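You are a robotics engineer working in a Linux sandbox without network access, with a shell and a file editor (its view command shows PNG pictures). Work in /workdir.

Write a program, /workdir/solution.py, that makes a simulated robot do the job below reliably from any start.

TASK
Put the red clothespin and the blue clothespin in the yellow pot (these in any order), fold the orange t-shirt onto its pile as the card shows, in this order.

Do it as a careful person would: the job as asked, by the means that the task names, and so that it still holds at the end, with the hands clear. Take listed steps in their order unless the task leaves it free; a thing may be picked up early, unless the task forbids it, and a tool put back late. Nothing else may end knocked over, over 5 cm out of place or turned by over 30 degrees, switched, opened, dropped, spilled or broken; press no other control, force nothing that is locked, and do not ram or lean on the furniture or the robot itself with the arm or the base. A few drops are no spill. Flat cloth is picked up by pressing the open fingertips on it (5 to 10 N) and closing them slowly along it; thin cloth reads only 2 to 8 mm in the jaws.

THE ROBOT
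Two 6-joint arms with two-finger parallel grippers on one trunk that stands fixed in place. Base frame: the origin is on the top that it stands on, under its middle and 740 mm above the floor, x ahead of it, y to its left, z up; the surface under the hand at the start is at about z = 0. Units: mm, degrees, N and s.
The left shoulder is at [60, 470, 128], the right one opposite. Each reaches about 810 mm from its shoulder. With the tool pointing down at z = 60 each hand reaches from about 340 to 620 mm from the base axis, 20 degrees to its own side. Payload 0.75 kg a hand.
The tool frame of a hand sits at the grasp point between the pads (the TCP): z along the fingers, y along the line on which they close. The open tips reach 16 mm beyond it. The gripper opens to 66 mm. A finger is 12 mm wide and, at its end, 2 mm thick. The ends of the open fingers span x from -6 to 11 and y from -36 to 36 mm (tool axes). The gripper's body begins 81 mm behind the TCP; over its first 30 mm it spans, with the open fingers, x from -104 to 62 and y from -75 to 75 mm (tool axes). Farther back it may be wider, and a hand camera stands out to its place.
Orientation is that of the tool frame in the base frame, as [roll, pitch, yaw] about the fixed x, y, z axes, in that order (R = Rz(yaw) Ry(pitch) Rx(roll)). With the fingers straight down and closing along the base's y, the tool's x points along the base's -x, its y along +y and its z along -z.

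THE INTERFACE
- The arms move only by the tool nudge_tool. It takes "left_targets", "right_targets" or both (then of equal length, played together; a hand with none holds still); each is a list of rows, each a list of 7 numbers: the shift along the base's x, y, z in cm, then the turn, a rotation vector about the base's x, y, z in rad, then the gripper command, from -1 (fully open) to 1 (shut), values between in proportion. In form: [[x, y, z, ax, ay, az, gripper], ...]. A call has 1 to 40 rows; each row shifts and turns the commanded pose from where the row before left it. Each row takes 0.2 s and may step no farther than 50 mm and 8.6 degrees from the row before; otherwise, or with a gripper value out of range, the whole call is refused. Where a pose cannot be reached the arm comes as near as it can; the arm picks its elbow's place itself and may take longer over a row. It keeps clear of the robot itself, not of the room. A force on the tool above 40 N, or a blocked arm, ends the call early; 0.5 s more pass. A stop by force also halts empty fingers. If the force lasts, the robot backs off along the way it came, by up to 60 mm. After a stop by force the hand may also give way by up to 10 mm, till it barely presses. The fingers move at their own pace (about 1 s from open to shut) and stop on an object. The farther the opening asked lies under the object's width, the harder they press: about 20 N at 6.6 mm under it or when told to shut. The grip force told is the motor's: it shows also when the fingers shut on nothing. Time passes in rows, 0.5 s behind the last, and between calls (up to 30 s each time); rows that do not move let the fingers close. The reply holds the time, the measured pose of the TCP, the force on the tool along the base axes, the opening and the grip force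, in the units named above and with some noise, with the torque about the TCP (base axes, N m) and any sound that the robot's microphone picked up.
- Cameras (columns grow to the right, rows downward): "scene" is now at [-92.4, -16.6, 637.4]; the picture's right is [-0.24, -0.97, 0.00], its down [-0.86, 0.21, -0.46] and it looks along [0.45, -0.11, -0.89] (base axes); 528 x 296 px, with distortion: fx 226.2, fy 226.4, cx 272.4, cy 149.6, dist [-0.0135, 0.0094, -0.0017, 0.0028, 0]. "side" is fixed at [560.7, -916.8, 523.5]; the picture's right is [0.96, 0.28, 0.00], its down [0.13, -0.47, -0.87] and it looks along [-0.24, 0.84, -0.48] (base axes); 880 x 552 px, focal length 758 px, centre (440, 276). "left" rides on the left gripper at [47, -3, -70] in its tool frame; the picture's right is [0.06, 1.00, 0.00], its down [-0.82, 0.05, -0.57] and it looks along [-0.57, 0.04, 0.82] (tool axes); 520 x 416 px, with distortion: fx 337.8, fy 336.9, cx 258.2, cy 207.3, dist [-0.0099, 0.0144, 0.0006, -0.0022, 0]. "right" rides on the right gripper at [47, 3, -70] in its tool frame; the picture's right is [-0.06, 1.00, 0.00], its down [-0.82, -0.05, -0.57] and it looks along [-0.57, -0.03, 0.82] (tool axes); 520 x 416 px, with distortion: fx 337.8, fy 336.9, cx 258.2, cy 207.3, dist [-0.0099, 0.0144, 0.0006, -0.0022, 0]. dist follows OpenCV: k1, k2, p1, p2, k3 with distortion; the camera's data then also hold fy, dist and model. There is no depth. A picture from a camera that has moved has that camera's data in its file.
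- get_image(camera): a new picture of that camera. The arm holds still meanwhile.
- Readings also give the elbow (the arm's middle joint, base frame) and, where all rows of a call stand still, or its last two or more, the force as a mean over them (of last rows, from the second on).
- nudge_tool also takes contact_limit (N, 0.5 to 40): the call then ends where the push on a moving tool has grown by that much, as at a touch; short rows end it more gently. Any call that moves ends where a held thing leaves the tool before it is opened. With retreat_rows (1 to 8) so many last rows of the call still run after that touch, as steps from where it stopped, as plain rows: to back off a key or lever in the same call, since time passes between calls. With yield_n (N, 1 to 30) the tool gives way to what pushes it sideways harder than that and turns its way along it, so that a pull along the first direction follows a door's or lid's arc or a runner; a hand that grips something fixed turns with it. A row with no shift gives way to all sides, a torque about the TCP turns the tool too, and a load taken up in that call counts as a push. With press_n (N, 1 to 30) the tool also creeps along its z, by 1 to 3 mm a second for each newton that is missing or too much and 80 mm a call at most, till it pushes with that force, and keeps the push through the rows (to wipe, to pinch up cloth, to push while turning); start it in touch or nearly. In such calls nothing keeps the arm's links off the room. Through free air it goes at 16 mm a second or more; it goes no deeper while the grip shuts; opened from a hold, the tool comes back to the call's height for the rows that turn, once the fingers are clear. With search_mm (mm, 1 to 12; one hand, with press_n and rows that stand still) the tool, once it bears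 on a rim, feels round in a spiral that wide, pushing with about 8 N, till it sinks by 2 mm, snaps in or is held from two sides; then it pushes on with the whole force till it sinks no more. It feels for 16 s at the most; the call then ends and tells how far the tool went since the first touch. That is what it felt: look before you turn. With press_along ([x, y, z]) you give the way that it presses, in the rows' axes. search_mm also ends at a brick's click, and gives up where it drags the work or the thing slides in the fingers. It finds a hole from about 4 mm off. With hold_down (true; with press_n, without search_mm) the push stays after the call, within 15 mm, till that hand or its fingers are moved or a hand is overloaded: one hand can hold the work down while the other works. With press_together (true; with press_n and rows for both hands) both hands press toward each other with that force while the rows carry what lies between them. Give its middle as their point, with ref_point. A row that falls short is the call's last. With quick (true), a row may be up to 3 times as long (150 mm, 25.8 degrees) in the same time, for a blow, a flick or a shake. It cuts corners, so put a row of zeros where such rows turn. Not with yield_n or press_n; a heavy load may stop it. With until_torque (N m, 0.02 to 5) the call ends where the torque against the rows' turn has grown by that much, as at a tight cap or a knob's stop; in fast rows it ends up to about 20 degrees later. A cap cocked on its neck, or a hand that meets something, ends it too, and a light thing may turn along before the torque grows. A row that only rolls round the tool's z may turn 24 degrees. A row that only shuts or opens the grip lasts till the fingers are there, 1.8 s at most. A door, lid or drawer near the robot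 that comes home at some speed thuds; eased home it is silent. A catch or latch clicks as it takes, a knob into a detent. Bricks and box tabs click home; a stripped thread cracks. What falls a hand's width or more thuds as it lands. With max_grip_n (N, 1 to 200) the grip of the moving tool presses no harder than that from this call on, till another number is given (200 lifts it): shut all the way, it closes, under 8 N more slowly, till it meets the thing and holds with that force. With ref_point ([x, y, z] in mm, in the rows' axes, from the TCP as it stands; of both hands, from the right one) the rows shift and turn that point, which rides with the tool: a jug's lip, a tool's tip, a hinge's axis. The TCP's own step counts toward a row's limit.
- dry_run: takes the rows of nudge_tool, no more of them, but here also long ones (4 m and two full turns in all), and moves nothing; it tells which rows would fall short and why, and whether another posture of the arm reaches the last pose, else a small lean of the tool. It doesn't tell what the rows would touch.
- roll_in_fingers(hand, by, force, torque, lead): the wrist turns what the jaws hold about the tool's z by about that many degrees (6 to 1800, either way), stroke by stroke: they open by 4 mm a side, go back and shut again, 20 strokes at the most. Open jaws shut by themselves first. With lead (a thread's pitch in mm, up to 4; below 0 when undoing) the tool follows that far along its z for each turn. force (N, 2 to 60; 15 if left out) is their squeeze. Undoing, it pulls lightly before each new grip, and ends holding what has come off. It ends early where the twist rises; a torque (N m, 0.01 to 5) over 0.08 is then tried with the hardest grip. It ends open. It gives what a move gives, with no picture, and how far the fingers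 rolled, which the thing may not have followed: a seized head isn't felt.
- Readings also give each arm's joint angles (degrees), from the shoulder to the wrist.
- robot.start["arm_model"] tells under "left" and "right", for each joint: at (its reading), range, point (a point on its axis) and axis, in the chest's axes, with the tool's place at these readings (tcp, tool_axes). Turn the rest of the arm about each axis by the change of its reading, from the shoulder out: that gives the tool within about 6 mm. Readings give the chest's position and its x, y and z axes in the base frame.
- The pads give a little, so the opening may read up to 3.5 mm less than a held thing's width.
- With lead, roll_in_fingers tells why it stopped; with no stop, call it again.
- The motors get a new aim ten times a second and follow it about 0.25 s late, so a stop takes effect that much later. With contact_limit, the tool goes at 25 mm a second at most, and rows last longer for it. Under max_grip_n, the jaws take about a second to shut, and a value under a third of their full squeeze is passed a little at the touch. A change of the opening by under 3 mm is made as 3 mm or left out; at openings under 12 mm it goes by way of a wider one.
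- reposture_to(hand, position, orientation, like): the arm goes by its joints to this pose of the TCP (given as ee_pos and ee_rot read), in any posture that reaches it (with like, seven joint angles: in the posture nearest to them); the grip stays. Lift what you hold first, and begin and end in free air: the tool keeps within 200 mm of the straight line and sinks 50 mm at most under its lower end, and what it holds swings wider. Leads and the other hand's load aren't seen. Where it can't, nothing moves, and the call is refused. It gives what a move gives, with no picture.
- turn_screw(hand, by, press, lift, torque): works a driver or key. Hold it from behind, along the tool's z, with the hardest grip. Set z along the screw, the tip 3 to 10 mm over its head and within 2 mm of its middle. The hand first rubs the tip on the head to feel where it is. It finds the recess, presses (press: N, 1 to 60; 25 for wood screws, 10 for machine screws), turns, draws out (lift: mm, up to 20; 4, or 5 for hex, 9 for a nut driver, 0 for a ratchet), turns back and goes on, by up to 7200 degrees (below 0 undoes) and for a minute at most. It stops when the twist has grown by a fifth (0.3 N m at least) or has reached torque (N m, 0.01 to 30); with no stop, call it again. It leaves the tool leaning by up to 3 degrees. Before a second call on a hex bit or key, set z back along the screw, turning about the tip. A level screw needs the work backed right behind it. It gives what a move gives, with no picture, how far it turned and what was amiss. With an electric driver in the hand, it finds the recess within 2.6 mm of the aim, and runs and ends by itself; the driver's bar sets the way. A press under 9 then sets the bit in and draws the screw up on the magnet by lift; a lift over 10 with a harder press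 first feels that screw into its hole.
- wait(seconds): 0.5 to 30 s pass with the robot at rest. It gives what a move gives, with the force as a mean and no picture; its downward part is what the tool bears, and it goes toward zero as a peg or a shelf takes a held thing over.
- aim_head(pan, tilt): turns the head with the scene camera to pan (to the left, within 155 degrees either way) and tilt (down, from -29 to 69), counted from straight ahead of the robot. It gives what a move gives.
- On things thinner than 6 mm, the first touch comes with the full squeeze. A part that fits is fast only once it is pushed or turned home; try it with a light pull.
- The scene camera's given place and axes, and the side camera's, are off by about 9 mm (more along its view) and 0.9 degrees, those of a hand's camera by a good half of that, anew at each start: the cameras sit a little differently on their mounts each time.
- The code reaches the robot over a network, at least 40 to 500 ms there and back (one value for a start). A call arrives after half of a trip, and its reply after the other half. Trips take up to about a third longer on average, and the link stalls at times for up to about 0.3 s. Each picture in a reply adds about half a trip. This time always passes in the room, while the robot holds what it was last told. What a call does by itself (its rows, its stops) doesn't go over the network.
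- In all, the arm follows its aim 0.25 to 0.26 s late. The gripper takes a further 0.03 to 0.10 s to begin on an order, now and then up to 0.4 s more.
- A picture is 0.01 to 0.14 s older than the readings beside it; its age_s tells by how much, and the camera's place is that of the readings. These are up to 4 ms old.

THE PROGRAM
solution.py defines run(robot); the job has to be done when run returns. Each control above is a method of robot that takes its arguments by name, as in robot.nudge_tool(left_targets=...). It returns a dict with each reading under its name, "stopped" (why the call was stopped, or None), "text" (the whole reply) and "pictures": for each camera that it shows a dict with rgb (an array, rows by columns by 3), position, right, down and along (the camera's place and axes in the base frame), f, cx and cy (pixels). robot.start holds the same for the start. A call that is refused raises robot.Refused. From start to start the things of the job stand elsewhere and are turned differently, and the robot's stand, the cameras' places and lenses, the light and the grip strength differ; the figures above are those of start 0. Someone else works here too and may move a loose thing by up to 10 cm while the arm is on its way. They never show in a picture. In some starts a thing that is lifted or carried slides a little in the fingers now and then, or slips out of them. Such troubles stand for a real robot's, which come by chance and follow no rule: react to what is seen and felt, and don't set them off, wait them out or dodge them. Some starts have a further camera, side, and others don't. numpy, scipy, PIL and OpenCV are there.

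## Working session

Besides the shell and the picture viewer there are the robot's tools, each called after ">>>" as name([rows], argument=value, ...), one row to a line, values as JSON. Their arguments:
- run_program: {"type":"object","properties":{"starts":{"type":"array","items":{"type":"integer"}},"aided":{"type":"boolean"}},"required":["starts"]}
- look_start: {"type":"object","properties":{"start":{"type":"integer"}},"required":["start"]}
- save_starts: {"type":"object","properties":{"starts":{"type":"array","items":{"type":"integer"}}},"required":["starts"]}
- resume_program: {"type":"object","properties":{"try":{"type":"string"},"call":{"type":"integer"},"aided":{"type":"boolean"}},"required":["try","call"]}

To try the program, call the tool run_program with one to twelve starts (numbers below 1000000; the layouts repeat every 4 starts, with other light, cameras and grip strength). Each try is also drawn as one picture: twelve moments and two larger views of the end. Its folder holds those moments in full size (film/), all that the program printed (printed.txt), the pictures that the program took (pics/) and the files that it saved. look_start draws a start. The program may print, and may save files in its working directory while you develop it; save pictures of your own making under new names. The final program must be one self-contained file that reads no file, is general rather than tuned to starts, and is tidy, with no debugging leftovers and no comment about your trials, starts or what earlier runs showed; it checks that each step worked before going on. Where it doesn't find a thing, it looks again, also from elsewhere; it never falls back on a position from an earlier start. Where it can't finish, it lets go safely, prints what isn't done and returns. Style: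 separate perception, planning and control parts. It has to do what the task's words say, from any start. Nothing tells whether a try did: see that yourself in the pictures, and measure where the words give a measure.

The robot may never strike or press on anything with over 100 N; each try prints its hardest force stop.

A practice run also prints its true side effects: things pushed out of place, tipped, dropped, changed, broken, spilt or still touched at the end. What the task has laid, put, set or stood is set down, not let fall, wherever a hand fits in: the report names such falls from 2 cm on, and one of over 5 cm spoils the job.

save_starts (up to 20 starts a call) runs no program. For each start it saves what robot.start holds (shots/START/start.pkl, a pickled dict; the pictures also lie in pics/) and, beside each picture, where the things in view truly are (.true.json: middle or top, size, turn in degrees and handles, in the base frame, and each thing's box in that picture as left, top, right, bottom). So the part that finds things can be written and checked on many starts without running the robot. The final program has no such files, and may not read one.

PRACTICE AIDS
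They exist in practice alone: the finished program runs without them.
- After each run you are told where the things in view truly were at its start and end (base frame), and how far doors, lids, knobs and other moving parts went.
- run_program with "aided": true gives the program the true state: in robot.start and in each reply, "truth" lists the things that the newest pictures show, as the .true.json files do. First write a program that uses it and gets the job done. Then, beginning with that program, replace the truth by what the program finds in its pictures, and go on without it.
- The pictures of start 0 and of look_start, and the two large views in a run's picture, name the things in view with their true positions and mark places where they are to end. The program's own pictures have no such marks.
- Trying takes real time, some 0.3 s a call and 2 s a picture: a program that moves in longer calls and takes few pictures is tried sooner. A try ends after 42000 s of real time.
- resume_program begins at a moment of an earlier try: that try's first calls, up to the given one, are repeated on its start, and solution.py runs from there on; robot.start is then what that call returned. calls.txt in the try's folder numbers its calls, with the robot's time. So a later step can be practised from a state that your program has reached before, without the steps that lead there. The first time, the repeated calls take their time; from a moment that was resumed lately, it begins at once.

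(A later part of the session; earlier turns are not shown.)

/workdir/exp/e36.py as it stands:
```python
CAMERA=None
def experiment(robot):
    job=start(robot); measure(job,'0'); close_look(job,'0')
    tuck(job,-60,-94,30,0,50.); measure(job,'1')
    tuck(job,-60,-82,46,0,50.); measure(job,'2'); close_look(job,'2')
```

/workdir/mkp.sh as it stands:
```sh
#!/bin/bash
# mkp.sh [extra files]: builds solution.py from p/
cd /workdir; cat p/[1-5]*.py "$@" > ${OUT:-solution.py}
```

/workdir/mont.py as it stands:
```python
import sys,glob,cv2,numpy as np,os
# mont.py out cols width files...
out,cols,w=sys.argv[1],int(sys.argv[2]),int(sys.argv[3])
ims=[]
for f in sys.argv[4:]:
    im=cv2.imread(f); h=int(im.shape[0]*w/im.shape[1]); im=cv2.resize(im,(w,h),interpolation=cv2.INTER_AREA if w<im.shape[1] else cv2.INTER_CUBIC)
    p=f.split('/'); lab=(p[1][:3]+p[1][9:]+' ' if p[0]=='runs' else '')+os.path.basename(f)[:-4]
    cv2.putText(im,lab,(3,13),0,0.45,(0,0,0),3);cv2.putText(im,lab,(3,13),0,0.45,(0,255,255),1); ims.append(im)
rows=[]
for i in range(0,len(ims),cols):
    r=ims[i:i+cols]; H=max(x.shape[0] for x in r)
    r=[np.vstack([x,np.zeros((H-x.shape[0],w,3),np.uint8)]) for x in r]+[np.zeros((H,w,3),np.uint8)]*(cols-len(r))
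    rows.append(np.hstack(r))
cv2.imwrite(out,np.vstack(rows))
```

```bash
cd /workdir; tail -7 loc/2/log.txt | cut -c1-260
```

```text
#47 t62 r0 MEASURE 0 right [-90,-91,-91,-91,-92] left [91,90,90,90,89] faults (28 16 1) 
#54 t77 r0 tucked -1 [-94,-60] r [260,64,41] e[0,0,1] L0 g50.0
#57 t81 r0 on pile (28 16 1) box([330,149] -7 222x181) box([332,149] -7 235x197) T[[360,202],[50,201],[-42,-113],[453,-113],[206,-214]] open 1.00 top -500
#57 t81 r0 MEASURE 1 right [-90,-91,-91,-91,-92] left [91,90,90,90,89] faults (28 16 1) 
#61 t91 r0 tucked -1 [-82,-60] r [262,76,57] e[0,0,0] L3 g50.0
#64 t96 r0 on pile (28 16 1) box([330,149] -7 222x181) box([332,149] -7 235x197) T[[360,202],[50,201],[-42,-113],[453,-113],[206,-214]] open 1.00 top -500
#64 t96 r0 MEASURE 2 right [-90,-91,-91,-91,-92] left [91,90,90,90,89] faults (28 16 1) 
```

>>> resume_program(try="035_start102", call=143, aided=true)

```text
start 102: the program ran to its end; ended at 438 s after 68 calls; force stops 0; side effects: tee pile was pushed out of place; picture: runs/036_start102/film.png
truly, at the start (base frame, mm): red clothespin middle [405.0, -373.0, 9.0], turned 99.0 degrees; yellow pot top [251.0, -357.0, 4.0], turned 81.0 degrees; blue clothespin middle [386.0, -312.0, 9.0], turned 82.0 degrees; orange t-shirt middle [287.0, 14.0, 33.0], its own corners (two of the hem, then the upper outer ends) [[208.0, 7.0, 1.0], [280.0, 19.0, 1.0], [338.0, -85.0, 1.0], [233.0, 90.0, 1.0]], the middle of its top edge [373.0, -9.0, 5.0], 20% lying open; folded green t-shirt middle [369.0, 414.0, 31.0], turned 82.0 degrees; folded blue t-shirt middle [359.0, 417.0, 10.0], turned 79.0 degrees; pot middle [251.0, -357.0, 20.0], turned 81.0 degrees
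truly, at the end (base frame, mm): red clothespin middle [254.0, -364.0, 13.0], turned 87.0 degrees; yellow pot top [252.0, -353.0, 4.0], turned 81.0 degrees; blue clothespin middle [253.0, -332.0, 13.0], turned 89.0 degrees; orange t-shirt middle [310.0, 150.0, 55.0], its own corners (two of the hem, then the upper outer ends) [[192.0, 98.0, 46.0], [232.0, 211.0, 49.0], [280.0, 223.0, 64.0], [234.0, 140.0, 60.0]], the middle of its top edge [209.0, 195.0, 43.0], 28% lying open; pot middle [252.0, -353.0, 20.0], turned 81.0 degrees; folded green t-shirt middle [296.0, 138.0, 31.0], turned 78.0 degrees; folded blue t-shirt middle [287.0, 142.0, 10.0], turned 77.0 degrees
```

```bash
cd /workdir; d=runs/036_start102; cut -c1-270 $d/log.txt | grep -v " track \| pile box"; python3 mont.py tmp/a.png 5 400 $d/m_0.png $d/m_1.png $d/m_2.png $d/c_0.png $d/c_2.png
```

```text
#14 t326 r67 camera [-1,1,-3] 5 res 0.4
#15 t326 r67 CAMERA [-1.31, 0.83, -3.19] [-0.0039, 0.00895, 0.00205] 526
#25 t350 r69 push left [383,509] -97 [336,228] -108
#27 t350 r69 pinch {l:G([326,-26] y1 g54) r:G([202,-36] y1 g54)}
#31 t362 r71 pinched True l [325,-30,12] e[0,0,0] L27 g5.3 | r [204,-35,8] e[0,0,0] L26 g5.4
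#36 t372 r78 draw {l:[4,12,10] r:[-5,14,13]} goal ([336,203,118] [305,83,118]) at ([328,200,108] [300,82,105])
#38 t375 r79 draw {l:[4,-1,1] r:[4,-1,0]} goal ([393,188,82] [362,68,82]) at ([389,195,81] [353,81,85])
#40 t377 r81 draw {l:[-1,-3,0] r:[5,-4,0]} goal ([422,180,78] [391,60,78]) at ([421,186,78] [384,73,79])
#42 t379 r82 draw {l:[-3,-3,0] r:[3,-5,0]} goal ([422,180,68] [391,60,68]) at ([423,186,70] [385,74,77])
#42 t379 r82 let go l [423,186,70] e[-6,-2,-9] L45 g4.6 | r [385,74,77] e[-10,5,-4] L56 g3.8
#45 t386 r84 on pile (25 18 23) box([308,156] -21 217x191) box([307,146] -14 206x172) T[[198,107],[243,220],[292,229],[241,148],[219,204]] open 0.28 top 76
#45 t386 r84 >> on the pile: size off by 25 mm, edges by 18 mm, sticking out by 23 mm
#45 t386 r84 trouble the t-shirt does not lie neatly on the pile
#46 t386 r84 on pile (25 18 22) box([308,156] -22 218x191) box([307,146] -14 206x172) T[[198,107],[243,220],[292,229],[241,148],[219,204]] open 0.28 top 76
#46 t386 r84 MEASURE 0 right [-78,-76,-84,-94,-99] left [87,99,106,110,110] faults (25 18 22) corners [[91,117],[110,-85],[-100,-75],[-76,101]] hem [[-64,-91],[57,-79]] neck [35,-98] top 76
#53 t406 r85 tucked 2 [-98,-58] r [226,66,34] e[1,-5,-10] L0 g49.9
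#57 t412 r87 on pile (23 19 20) box([308,156] -23 218x192) box([307,146] -14 206x172) T[[197,109],[244,221],[293,230],[242,150],[220,205]] open 0.28 top 76
#57 t412 r87 MEASURE 1 right [-78,-74,-82,-92,-96] left [89,100,108,111,110] faults (23 19 20) corners [[90,117],[110,-85],[-91,-84],[-78,99]] hem [[-63,-93],[57,-79]] neck [35,-98] top 76
#61 t424 r88 tucked 2 [-85,-59] r [228,79,51] e[0,-3,-9] L2 g49.9
#65 t430 r90 on pile (15 15 13) box([300,152] -19 218x189) box([307,146] -14 206x172) T[[192,98],[232,211],[280,223],[234,140],[209,195]] open 0.28 top 76
#65 t430 r90 MEASURE 2 right [-80,-79,-89,-98,-97] left [85,95,100,101,99] faults (15 15 13) corners [[89,118],[111,-84],[-63,-104],[-78,99]] hem [[-61,-93],[58,-78]] neck [38,-97] top 76
```

View /workdir/tmp/a.png

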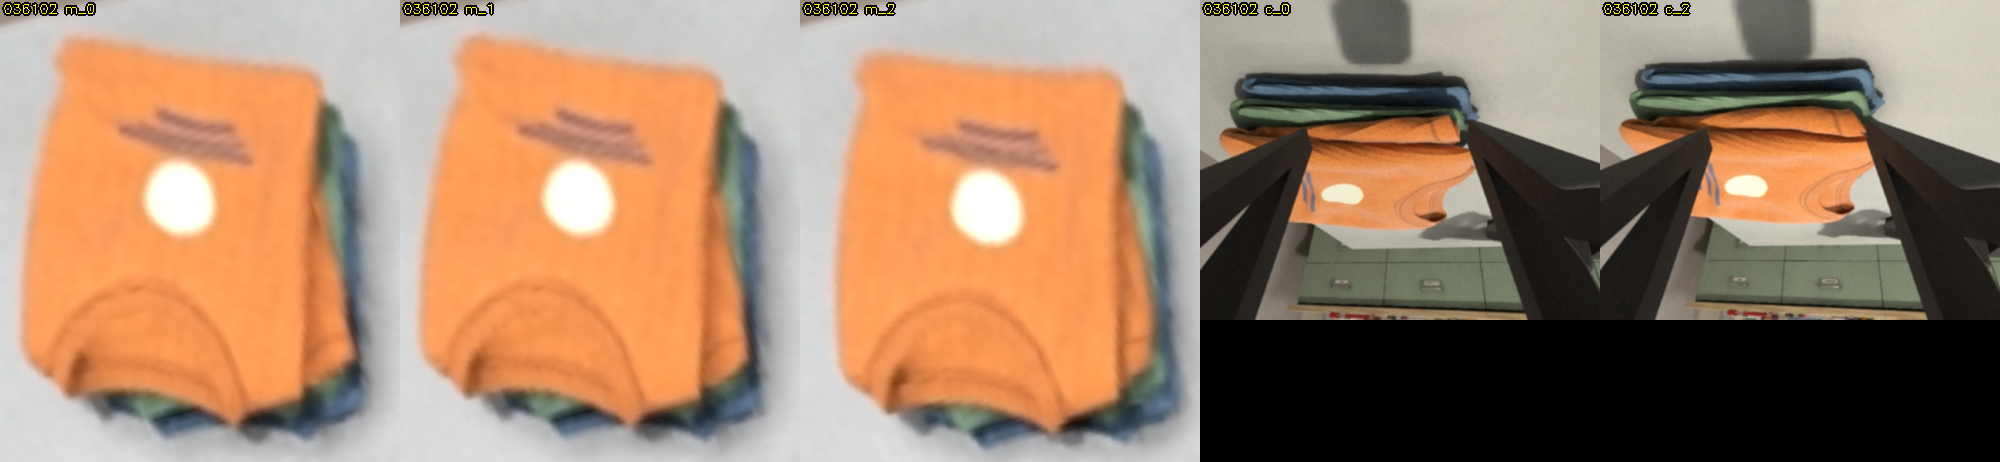

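```bash
cd /workdir; ls; ./mkp.sh; cmp solution.py old/solution035.py && echo same; wc -l p/*.py
```

```text
__pycache__
cal.py
dv.py
ed.py
exp
fits.py
l2.sh
lab.py
lg.py
loc
loc.py
mk.sh
mkp.sh
mont.py
old
onp.py
p
pics
pin.py
py
rd.py
runs
sds.py
sdz.py
seq.py
sheet.py
shots
shw.py
sim
solution.py
src
start0
ten.py
tmp
same
  109 p/1geometry.py
  441 p/2perception.py
  476 p/3planning.py
  234 p/4control.py
  374 p/5task.py
   87 p/dev.py
 1721 total
```

```bash
cd /workdir; cat p/5task.py
```

```text
# ================================================================ the job

PATIENCE = 1050.    # seconds, after which the shirt is not spread anew
LAY_LIMITS = np.array([25., 25., 15.])      # for the size, the edges and what sticks out
LAY_MARGINS = np.array([4., 5., 1.])        # kept from these limits as long as there is time to fold again


class Job:
    """Looks, has the steps planned and done, and checks each of them."""

    def __init__(self, robot):
        self.arms = Arms(robot)
        self.camera = ()
        self.edge = None
        self.pile = None
        self.pile_home = None
        self.pile_away = False
        self.load = None        # the outline of the shirt while it lies on the pile
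        self.clearance = 4.     # of the fingertips over the top when they push the pile
        self.guesses = 0        # grasps in a row at cloth whose shape was not made out

    # ---------------------------------------------------------------- looking

    def look(self):
        return Scene(View(self.arms.picture('scene'), *self.camera), self.edge)

    def hand_look(self, hand):
        return Scene(View(self.arms.picture(hand)), self.edge)

    def find(self, what, finder):
        """A scene and what the finder sees in it; if need be the head is turned for another look."""
        for pan, tilt in ((None, None), (0, 60), (-25, 55), (25, 55)):
            if pan is not None:
                self.arms.aim_head(pan, tilt)
            scene = self.look()
            found = finder(scene)
            if pan:
                self.arms.aim_head()
            if found is not None:
                return scene, found
        raise Trouble(f'{what} is not in sight')

    def shirt(self, *heights):
        return self.find('the t-shirt', lambda scene: scene.shirt(*heights))

    def get_ready(self):
        """Clears the view; where the pile stands on the right, the job is done in mirror image."""
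        arms = self.arms
        arms.aim_head()
        arms.move({hand: [Pose(point(at[:2] - 60 * outward(hand, at), max(at[2], 200))), parked(hand)]
                   for hand, (at, _, _) in arms.held().items()}, spin=60)
        if self.find('the pile', Scene.pile)[1].middle[1] < 0:
            arms.mirror()

    def calibrate(self):
        """Shows the head camera the fingertips at some places, to learn how it sits on its mount."""
        arms = self.arms
        picture = arms.picture('scene')
        view = View(picture)
        scene = Scene(view)
        heap, self.edge = scene.shirt(70), scene.edge
        tips, pixels = [], []
        for x, y in ((150, 115), (130, 200), (255, 215), (385, 185)):
            spots = {hand: np.array([x, y * SIDE[hand]]) for hand in HANDS}
            spots = {hand: spot for hand, spot in spots.items()
                     if heap is None or area(heap) > HEAP_AREA or np.linalg.norm(GRID[heap] - spot, axis=1).min() > 40}
            if not spots:
                continue
            aways = {hand: unit(spot - view.eye[:2]) for hand, spot in spots.items()}
            arms.move({hand: [stance(hand, spot, z, heading(aways[hand]), -22 * aways[hand], 0.) for z in (140, 72)]
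                       for hand, spot in spots.items()}, speed=300, spin=70)
            shown = View(arms.picture('scene'))
            for hand in spots:
                pixel = find_fingertips(shown, arms.at(hand), arms.turn(hand))
                if pixel is not None:
                    tips.append(arms.at(hand))
                    pixels.append(pixel)
            arms.move({hand: [Pose(arms.aim[hand].at + 70 * UP)] for hand in spots}, speed=300)
        arms.park()
        if len(tips) < 3:
            raise Trouble('the fingertips were not seen')
        self.camera = fit_camera(picture, np.array(tips), np.array(pixels))
        self.edge = self.look().front_edge()

    # ---------------------------------------------------------------- the clothespins

    def pick_pin(self, hand, colour, pin, floor):
        """Grips a pin that lies at some height; returns its box as the hand's camera saw it, pointing as the hand does."""
        arms = self.arms
        for _ in range(4):
            yaw = yaw_for(hand, pin.middle, turned(pin.axis))
            arms.move({hand: [stance(hand, pin.middle - 22 * compass(yaw), floor + z, yaw, gap=46.) for z in (116, 46)]},
                      spin=60)
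            seen = self.hand_look(hand).pin(colour, floor + 13)
            if seen is None:
                raise Trouble(f'the {colour} clothespin is no longer there')
            pin, before = seen, pin
            if norm(pin.middle - before.middle) < 30:
                break
        yaw = yaw_for(hand, pin.middle, turned(pin.axis))
        arms.move({hand: [stance(hand, pin.middle - (arms.at(hand) - arms.aim[hand].at)[:2], floor + 32, yaw)]})
        arms.settle({hand: point(pin.middle, floor + 30)}, 2)
        arms.move({hand: [Pose(arms.aim[hand].at - 25 * UP)]}, speed=100)
        arms.settle({hand: point(pin.middle, floor + 5)})
        arms.move({hand: [Pose(gap=0)]}, max_grip_n=14)
        if not 7 < arms.gap(hand) < 26:
            arms.move({hand: [Pose(gap=46.)]})
            raise Trouble(f'the {colour} clothespin was missed')
        return pin._replace(axis=compass(yaw))

    def aim_at_pot(self, hand, colour, pin, pot, aside):
        """Brings the held pin over the pot; returns where the fingertips have to go down."""
        arms = self.arms
        for _ in range(3):
            pot = pot.facing(pin.axis)
            beside = aside * turned(pot.axis)
            arms.carry({hand: [stance(hand, pot.middle + beside, 66, heading(pot.axis))]}, speed=160)
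            way = self.hand_look(hand).way_into_pot(colour, arms.at(hand), pin, pot)
            if way is not None and norm(way + beside) < 28:
                return arms.at(hand)[:2] + way + beside
            arms.carry({hand: [stance(hand, pin.middle, 66, heading(pin.axis))]}, speed=160)
            pot = self.find('the pot', Scene.pot)[1]
        raise Trouble('the pot is not under the hand')

    def look_into(self, pot):
        """Looks from above with a hand's camera."""
        hand = min(HANDS, key=lambda hand: norm(pot.middle - SHOULDER[hand][:2]))
        way = pot.facing(outward(hand, pot.middle)).axis
        self.arms.move({hand: [stance(hand, pot.middle - 18 * way, 165, heading(way), -20 * way)]}, spin=60)
        scene = self.hand_look(hand)
        self.arms.park([hand])
        return scene

    def put_pin(self, colour, aside):
        arms = self.arms
        scene, pot = self.find('the pot', Scene.pot)
        outside = pot.beyond(GRID) > 4
        pin = scene.pin(colour, within=outside)
        if pin is None:
            above = self.look_into(pot)
            if above.in_pot(colour):
                return
            pin = above.pin(colour, POT_HEIGHT / 2) or self.find(
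                f'the {colour} clothespin', lambda scene: scene.pin(colour, within=outside))[1]
        floor = POT_HEIGHT / 2 if pot.beyond(pin.middle) < 0 else 0.
        hand = min(HANDS, key=lambda hand: max(norm(at - SHOULDER[hand][:2]) for at in (pin.middle, pot.middle)))
        pin = self.pick_pin(hand, colour, pin, floor)
        spot, height = pin.middle, arms.at(hand)[2]
        try:
            arms.carry({hand: [Pose(arms.aim[hand].at + (58 - floor / 2) * UP)]}, speed=160)
            spot = self.aim_at_pot(hand, colour, pin, pot, aside)
            height -= floor
        finally:
            if arms.holds(hand):
                arms.set_pin(hand, spot, height)
        if not self.look_into(self.find('the pot', Scene.pot)[1]).in_pot(colour):
            raise Trouble(f'the {colour} clothespin does not lie in the pot')

    # ---------------------------------------------------------------- spreading the shirt

    def unfold(self, hand, at_corner, lane):
        """Takes the lowest tip, hand after hand, until the shirt is held by a diagonal, and lays it out."""
        arms = self.arms
        for turn in range(6):
            arms.carry({hand: [Pose(arms.aim[hand].at + 100 * UP), hang_pose(hand)]}, spin=50)
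            length = self.look().hanging_length(arms.at(hand))
            ready = at_corner and length > 430 - 10 * turn
            arms.carry({hand: trail_way(hand, length, lane, not ready)}, speed=220, spin=50)
            held, other = arms.at(hand)[:2], OTHER[hand]
            if not ready:
                arms.let_go([hand], 50.)
            tip, inward = tip_of(self.shirt(4)[1], lambda points: points @ compass(-58 * SIDE[hand]))
            if not can_pinch(other, tip, self.edge, 700) or ready and norm(tip - held) < 190:
                raise Trouble('the lowest tip lies out of reach')
            arms.pinch({other: tip_grasp(other, tip, inward)})
            if ready:
                return self.lay_by_diagonal(lane)
            hand, at_corner = other, True
        raise Trouble('the t-shirt does not come loose')

    def lay_by_diagonal(self, lane):
        """Draws the hands apart and lays the shirt down."""
        arms = self.arms
        arms.carry(raising_ways(arms.held(), diagonal_drape(lane), self.edge), speed=220)
        drape = diagonal_drape(lane, norm(arms.at(HEM_HAND) - arms.at(COLLAR_HAND)))
        arms.carry(laying_ways(arms.held(), drape, self.edge), speed=190)
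        arms.let_go(HANDS)

    def lay_by_side(self, grasps, lane):
        """Turns the shirt over like a page and draws it flat; the hands keep their hold."""
        arms, drape = self.arms, side_drape(grasps, lane)
        arms.pinch(grasps)
        arms.carry(raising_ways(arms.held(), drape, self.edge), speed=220)
        arms.carry(laying_ways(arms.held(), drape, self.edge), speed=190)

    def take_up(self, mask, fit, pot, lane):
        """Lifts the shirt by the best place that offers, and lays it out anew."""
        clear = mask if pot is None else mask & (pot.beyond(GRID) > 35)
        on_pile = area(mask & (self.pile.beyond(GRID) < 0)) > 3000
        heaped = on_pile or area(mask) < HEAP_AREA and self.arms.misses % 2 == 0
        if heaped:
            hand, grasp = heap_grasp(clear, self.edge, self.pile)
            self.arms.grab(hand, grasp)
        else:
            corner = None if self.arms.misses else corner_grasp(mask, fit, self.edge)
            hand, grasp = corner or stray_grasp(clear, self.edge, self.guesses)
            self.guesses = 0 if corner else self.guesses + 1
            self.arms.pinch({hand: grasp})
        self.unfold(hand, not heaped, lane)

    def spread(self):
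        """Brings the shirt flat and face down; returns its frame while the hands still hold its near edge."""
        laid, wrinkles = 0, 7.5     # the longer it takes, the less is asked
        while self.arms.time() < PATIENCE:
            scene, mask = self.shirt(4)
            pot = scene.pot()
            fit, lane = fit_shirt(mask), free_lane(pot, self.pile)
            grasps = side_grasps(mask, fit, self.edge)
            if grasps is None or self.arms.misses > 1:
                self.take_up(mask, fit, pot, lane)
                continue
            self.lay_by_side(grasps, lane)
            laid, self.guesses = laid + 1, 0
            scene, mask = self.shirt(4)
            fit = fit_shirt(mask)
            if lies_flat(fit, self.arms.held(), min(2 * laid, 16)) and not scene.shows_print(fit.frame):
                if scene.wrinkles(fit.frame) < wrinkles:
                    return fit.frame
                wrinkles += 4
            self.arms.let_go(HANDS)
        raise Trouble('the t-shirt does not come to lie flat')

    # ---------------------------------------------------------------- folding

    def fold(self, fold):
        """Carries what the hands hold over to the fold's ends and lets go; returns the shirt's patch."""
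        arms = self.arms
        way = unit(fold.ends[HEM_HAND] - arms.at(HEM_HAND)[:2])
        arms.carry(fold_ways(arms.held(), fold), speed=140)
        arms.settle({hand: point(end, fold.height) for hand, end in fold.ends.items()}, 4)
        arms.let_go(HANDS, 16., point(18 * way, 14))
        return self.shirt(2, 12)[1]

    def fold_up(self):
        """Spreads and folds the shirt; returns its landmarks and its frame."""
        arms = self.arms
        frame = self.spread()
        error = collar_hand_error(frame, arms.held())
        mask = self.fold(side_fold(frame, arms.held(), NEAR, error))
        fit = fit_shirt(mask)
        grasps = side_grasps(mask, fit, self.edge, FLAP_GAP)
        if grasps is None or fit.frame.up @ frame.up < .97 or np.abs(strip_misses(mask, fit.frame)[NEAR]).max() > 22:
            raise Trouble('the near side did not fold in')
        marks = Landmarks(mask, fit.frame, lasting_part)
        arms.pinch(grasps)
        frame = marks.track(self.shirt(2, 12)[1], fit.frame)
        mask = self.fold(side_fold(frame, arms.held(), FAR, error))
        frame = marks.track(mask, frame)
        if np.abs(strip_misses(mask, frame)[FAR]).max() > 25:
            raise Trouble('the far side did not fold in')
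        frame = centred(mask, frame)
        marks = Landmarks(mask, frame, lasting_part)
        grasps, fold = hem_fold(mask, frame)
        arms.pinch(grasps)
        frame = marks.track(self.fold(fold), frame, CHEST_PRINT[1])
        if max(packet_faults(self.shirt(4, 30)[1], frame, self.pile)) > 35:
            raise Trouble('the hem did not fold up squarely')
        return marks, frame

    # ---------------------------------------------------------------- the pile

    def track_pile(self):
        """Takes the pile's place from a picture; while the shirt covers it, from how that has moved."""
        scene, pile = self.look(), self.pile
        box, mask = scene.pile(), scene.shirt_on_pile()
        if box and max(abs(box.length - pile.length), abs(box.width - pile.width)) < 15:
            self.pile = pile._replace(middle=box.middle, axis=box.axis)
        elif mask is not None and self.load:
            frame = self.load.follow(mask, pile.axis)
            self.pile = pile._replace(middle=frame.origin, axis=frame.up)
        elif mask is not None and pile.beyond(GRID[mask].mean(0)) < 0:
            self.load = Landmarks(mask, Frame(pile.middle, pile.axis))

    def slide_pile(self, goal):
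        for _ in range(5):
            self.track_pile()
            if abs(goal.middle[1] - self.pile.middle[1]) < 20:
                return
            hand, touches, end = pile_push(self.pile, goal)
            try:
                self.arms.push(hand, touches, self.clearance)
            except Trouble:
                self.clearance = min(self.clearance + 2, 9)     # leaned fingers that rub the top dig in
                raise
            self.pile = end
        raise Trouble('the pile does not slide')

    def draw_onto_pile(self, length):
        """Draws the held shirt on, stop by stop, and corrects the hands by where it is seen to be."""
        arms, frame = self.arms, Frame(self.pile.middle, self.pile.axis)
        shifts = dict.fromkeys(HANDS, np.zeros(3))
        for pair in drawing_pairs(self.pile, length):
            arms.carry({hand: [pose._replace(at=pose.at + shifts[hand])] for hand, pose in pair.items()}, speed=150)
            between = (arms.at('left') + arms.at('right')) / 2
            mask = self.find('the t-shirt', lambda scene: scene.shirt_on_slope(frame, between))[1]
            shifts = {hand: shifts[hand] + miss for hand, miss in drawing_misses(mask, frame, pair, arms.held()).items()}
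        arms.let_go(HANDS, 22., point(30 * self.pile.axis, 8))

    def lay_on_pile(self, marks, frame):
        arms = self.arms
        self.pile = self.find('the pile', Scene.pile)[1]
        self.pile_home, self.pile_away, self.load = self.pile_home or self.pile, True, None
        self.slide_pile(dock_for(packet_grasps(self.shirt(4, 16)[1], frame), self.pile))
        mask = self.shirt(4, 16)[1]
        frame = marks.track(mask, frame, CHEST_PRINT[1])
        grasps = packet_grasps(mask, frame)
        arms.pinch(grasps)
        arms.carry(packet_ways(grasps, frame, self.pile), speed=150)
        self.pile = self.pile._replace(middle=self.pile.middle + 2 * self.pile.axis)
        self.draw_onto_pile(np.mean(packet_lengths(mask, frame)))
        scene, mask = self.find('the t-shirt', Scene.shirt_on_pile)
        faults = lay_faults(mask, self.pile)
        print('on the pile: size off by {:.0f} mm, edges by {:.0f} mm, sticking out by {:.0f} mm'.format(*faults))
        if any(faults > LAY_LIMITS - LAY_MARGINS * (arms.time() < PATIENCE / 2)) or scene.pile(5000):
            raise Trouble('the t-shirt does not lie neatly on the pile')

    def put_pile_back(self):
        if self.pile_away:
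            self.slide_pile(self.pile_home)
            self.pile_away = False

    def do_shirt(self):
        self.put_pile_back()
        self.pile = self.pile or self.find('the pile', Scene.pile)[1]
        self.lay_on_pile(*self.fold_up())

    # ---------------------------------------------------------------- all of it

    def insist(self, step, tries, until=math.inf):
        """Tells whether a step worked within so many tries and so much time; after a failure the hands let go."""
        for _ in range(tries):
            try:
                step()
                return True
            except (Trouble, ValueError, IndexError) as trouble:        # the last two: a picture that makes no sense
                print('trouble:', trouble)
                self.recover()
            if self.arms.time() > until:
                break
        return False

    def recover(self):
        for _ in range(3):
            try:
                return self.arms.set_down(-90. if self.pile_away else 0.)
            except Trouble as trouble:
                print('trouble:', trouble)

    def do(self):
        """Returns what is left undone."""
        self.insist(self.get_ready, 2)
        self.insist(self.calibrate, 2)
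        undone = [f'the {colour} clothespin is not in the pot' for colour, aside in (('blue', 16), ('red', -16))
                  if not self.insist(lambda: self.put_pin(colour, aside), 4)]
        if not self.insist(self.do_shirt, 20, PATIENCE):
            undone.append('the t-shirt is not folded on its pile')
        if not self.insist(self.put_pile_back, 3):
            undone.append('the pile is not back in its place')
        return undone


def run(robot):
    undone = Job(robot).do()
    print('Not done: ' + '; '.join(undone) if undone else 'Done.')
```

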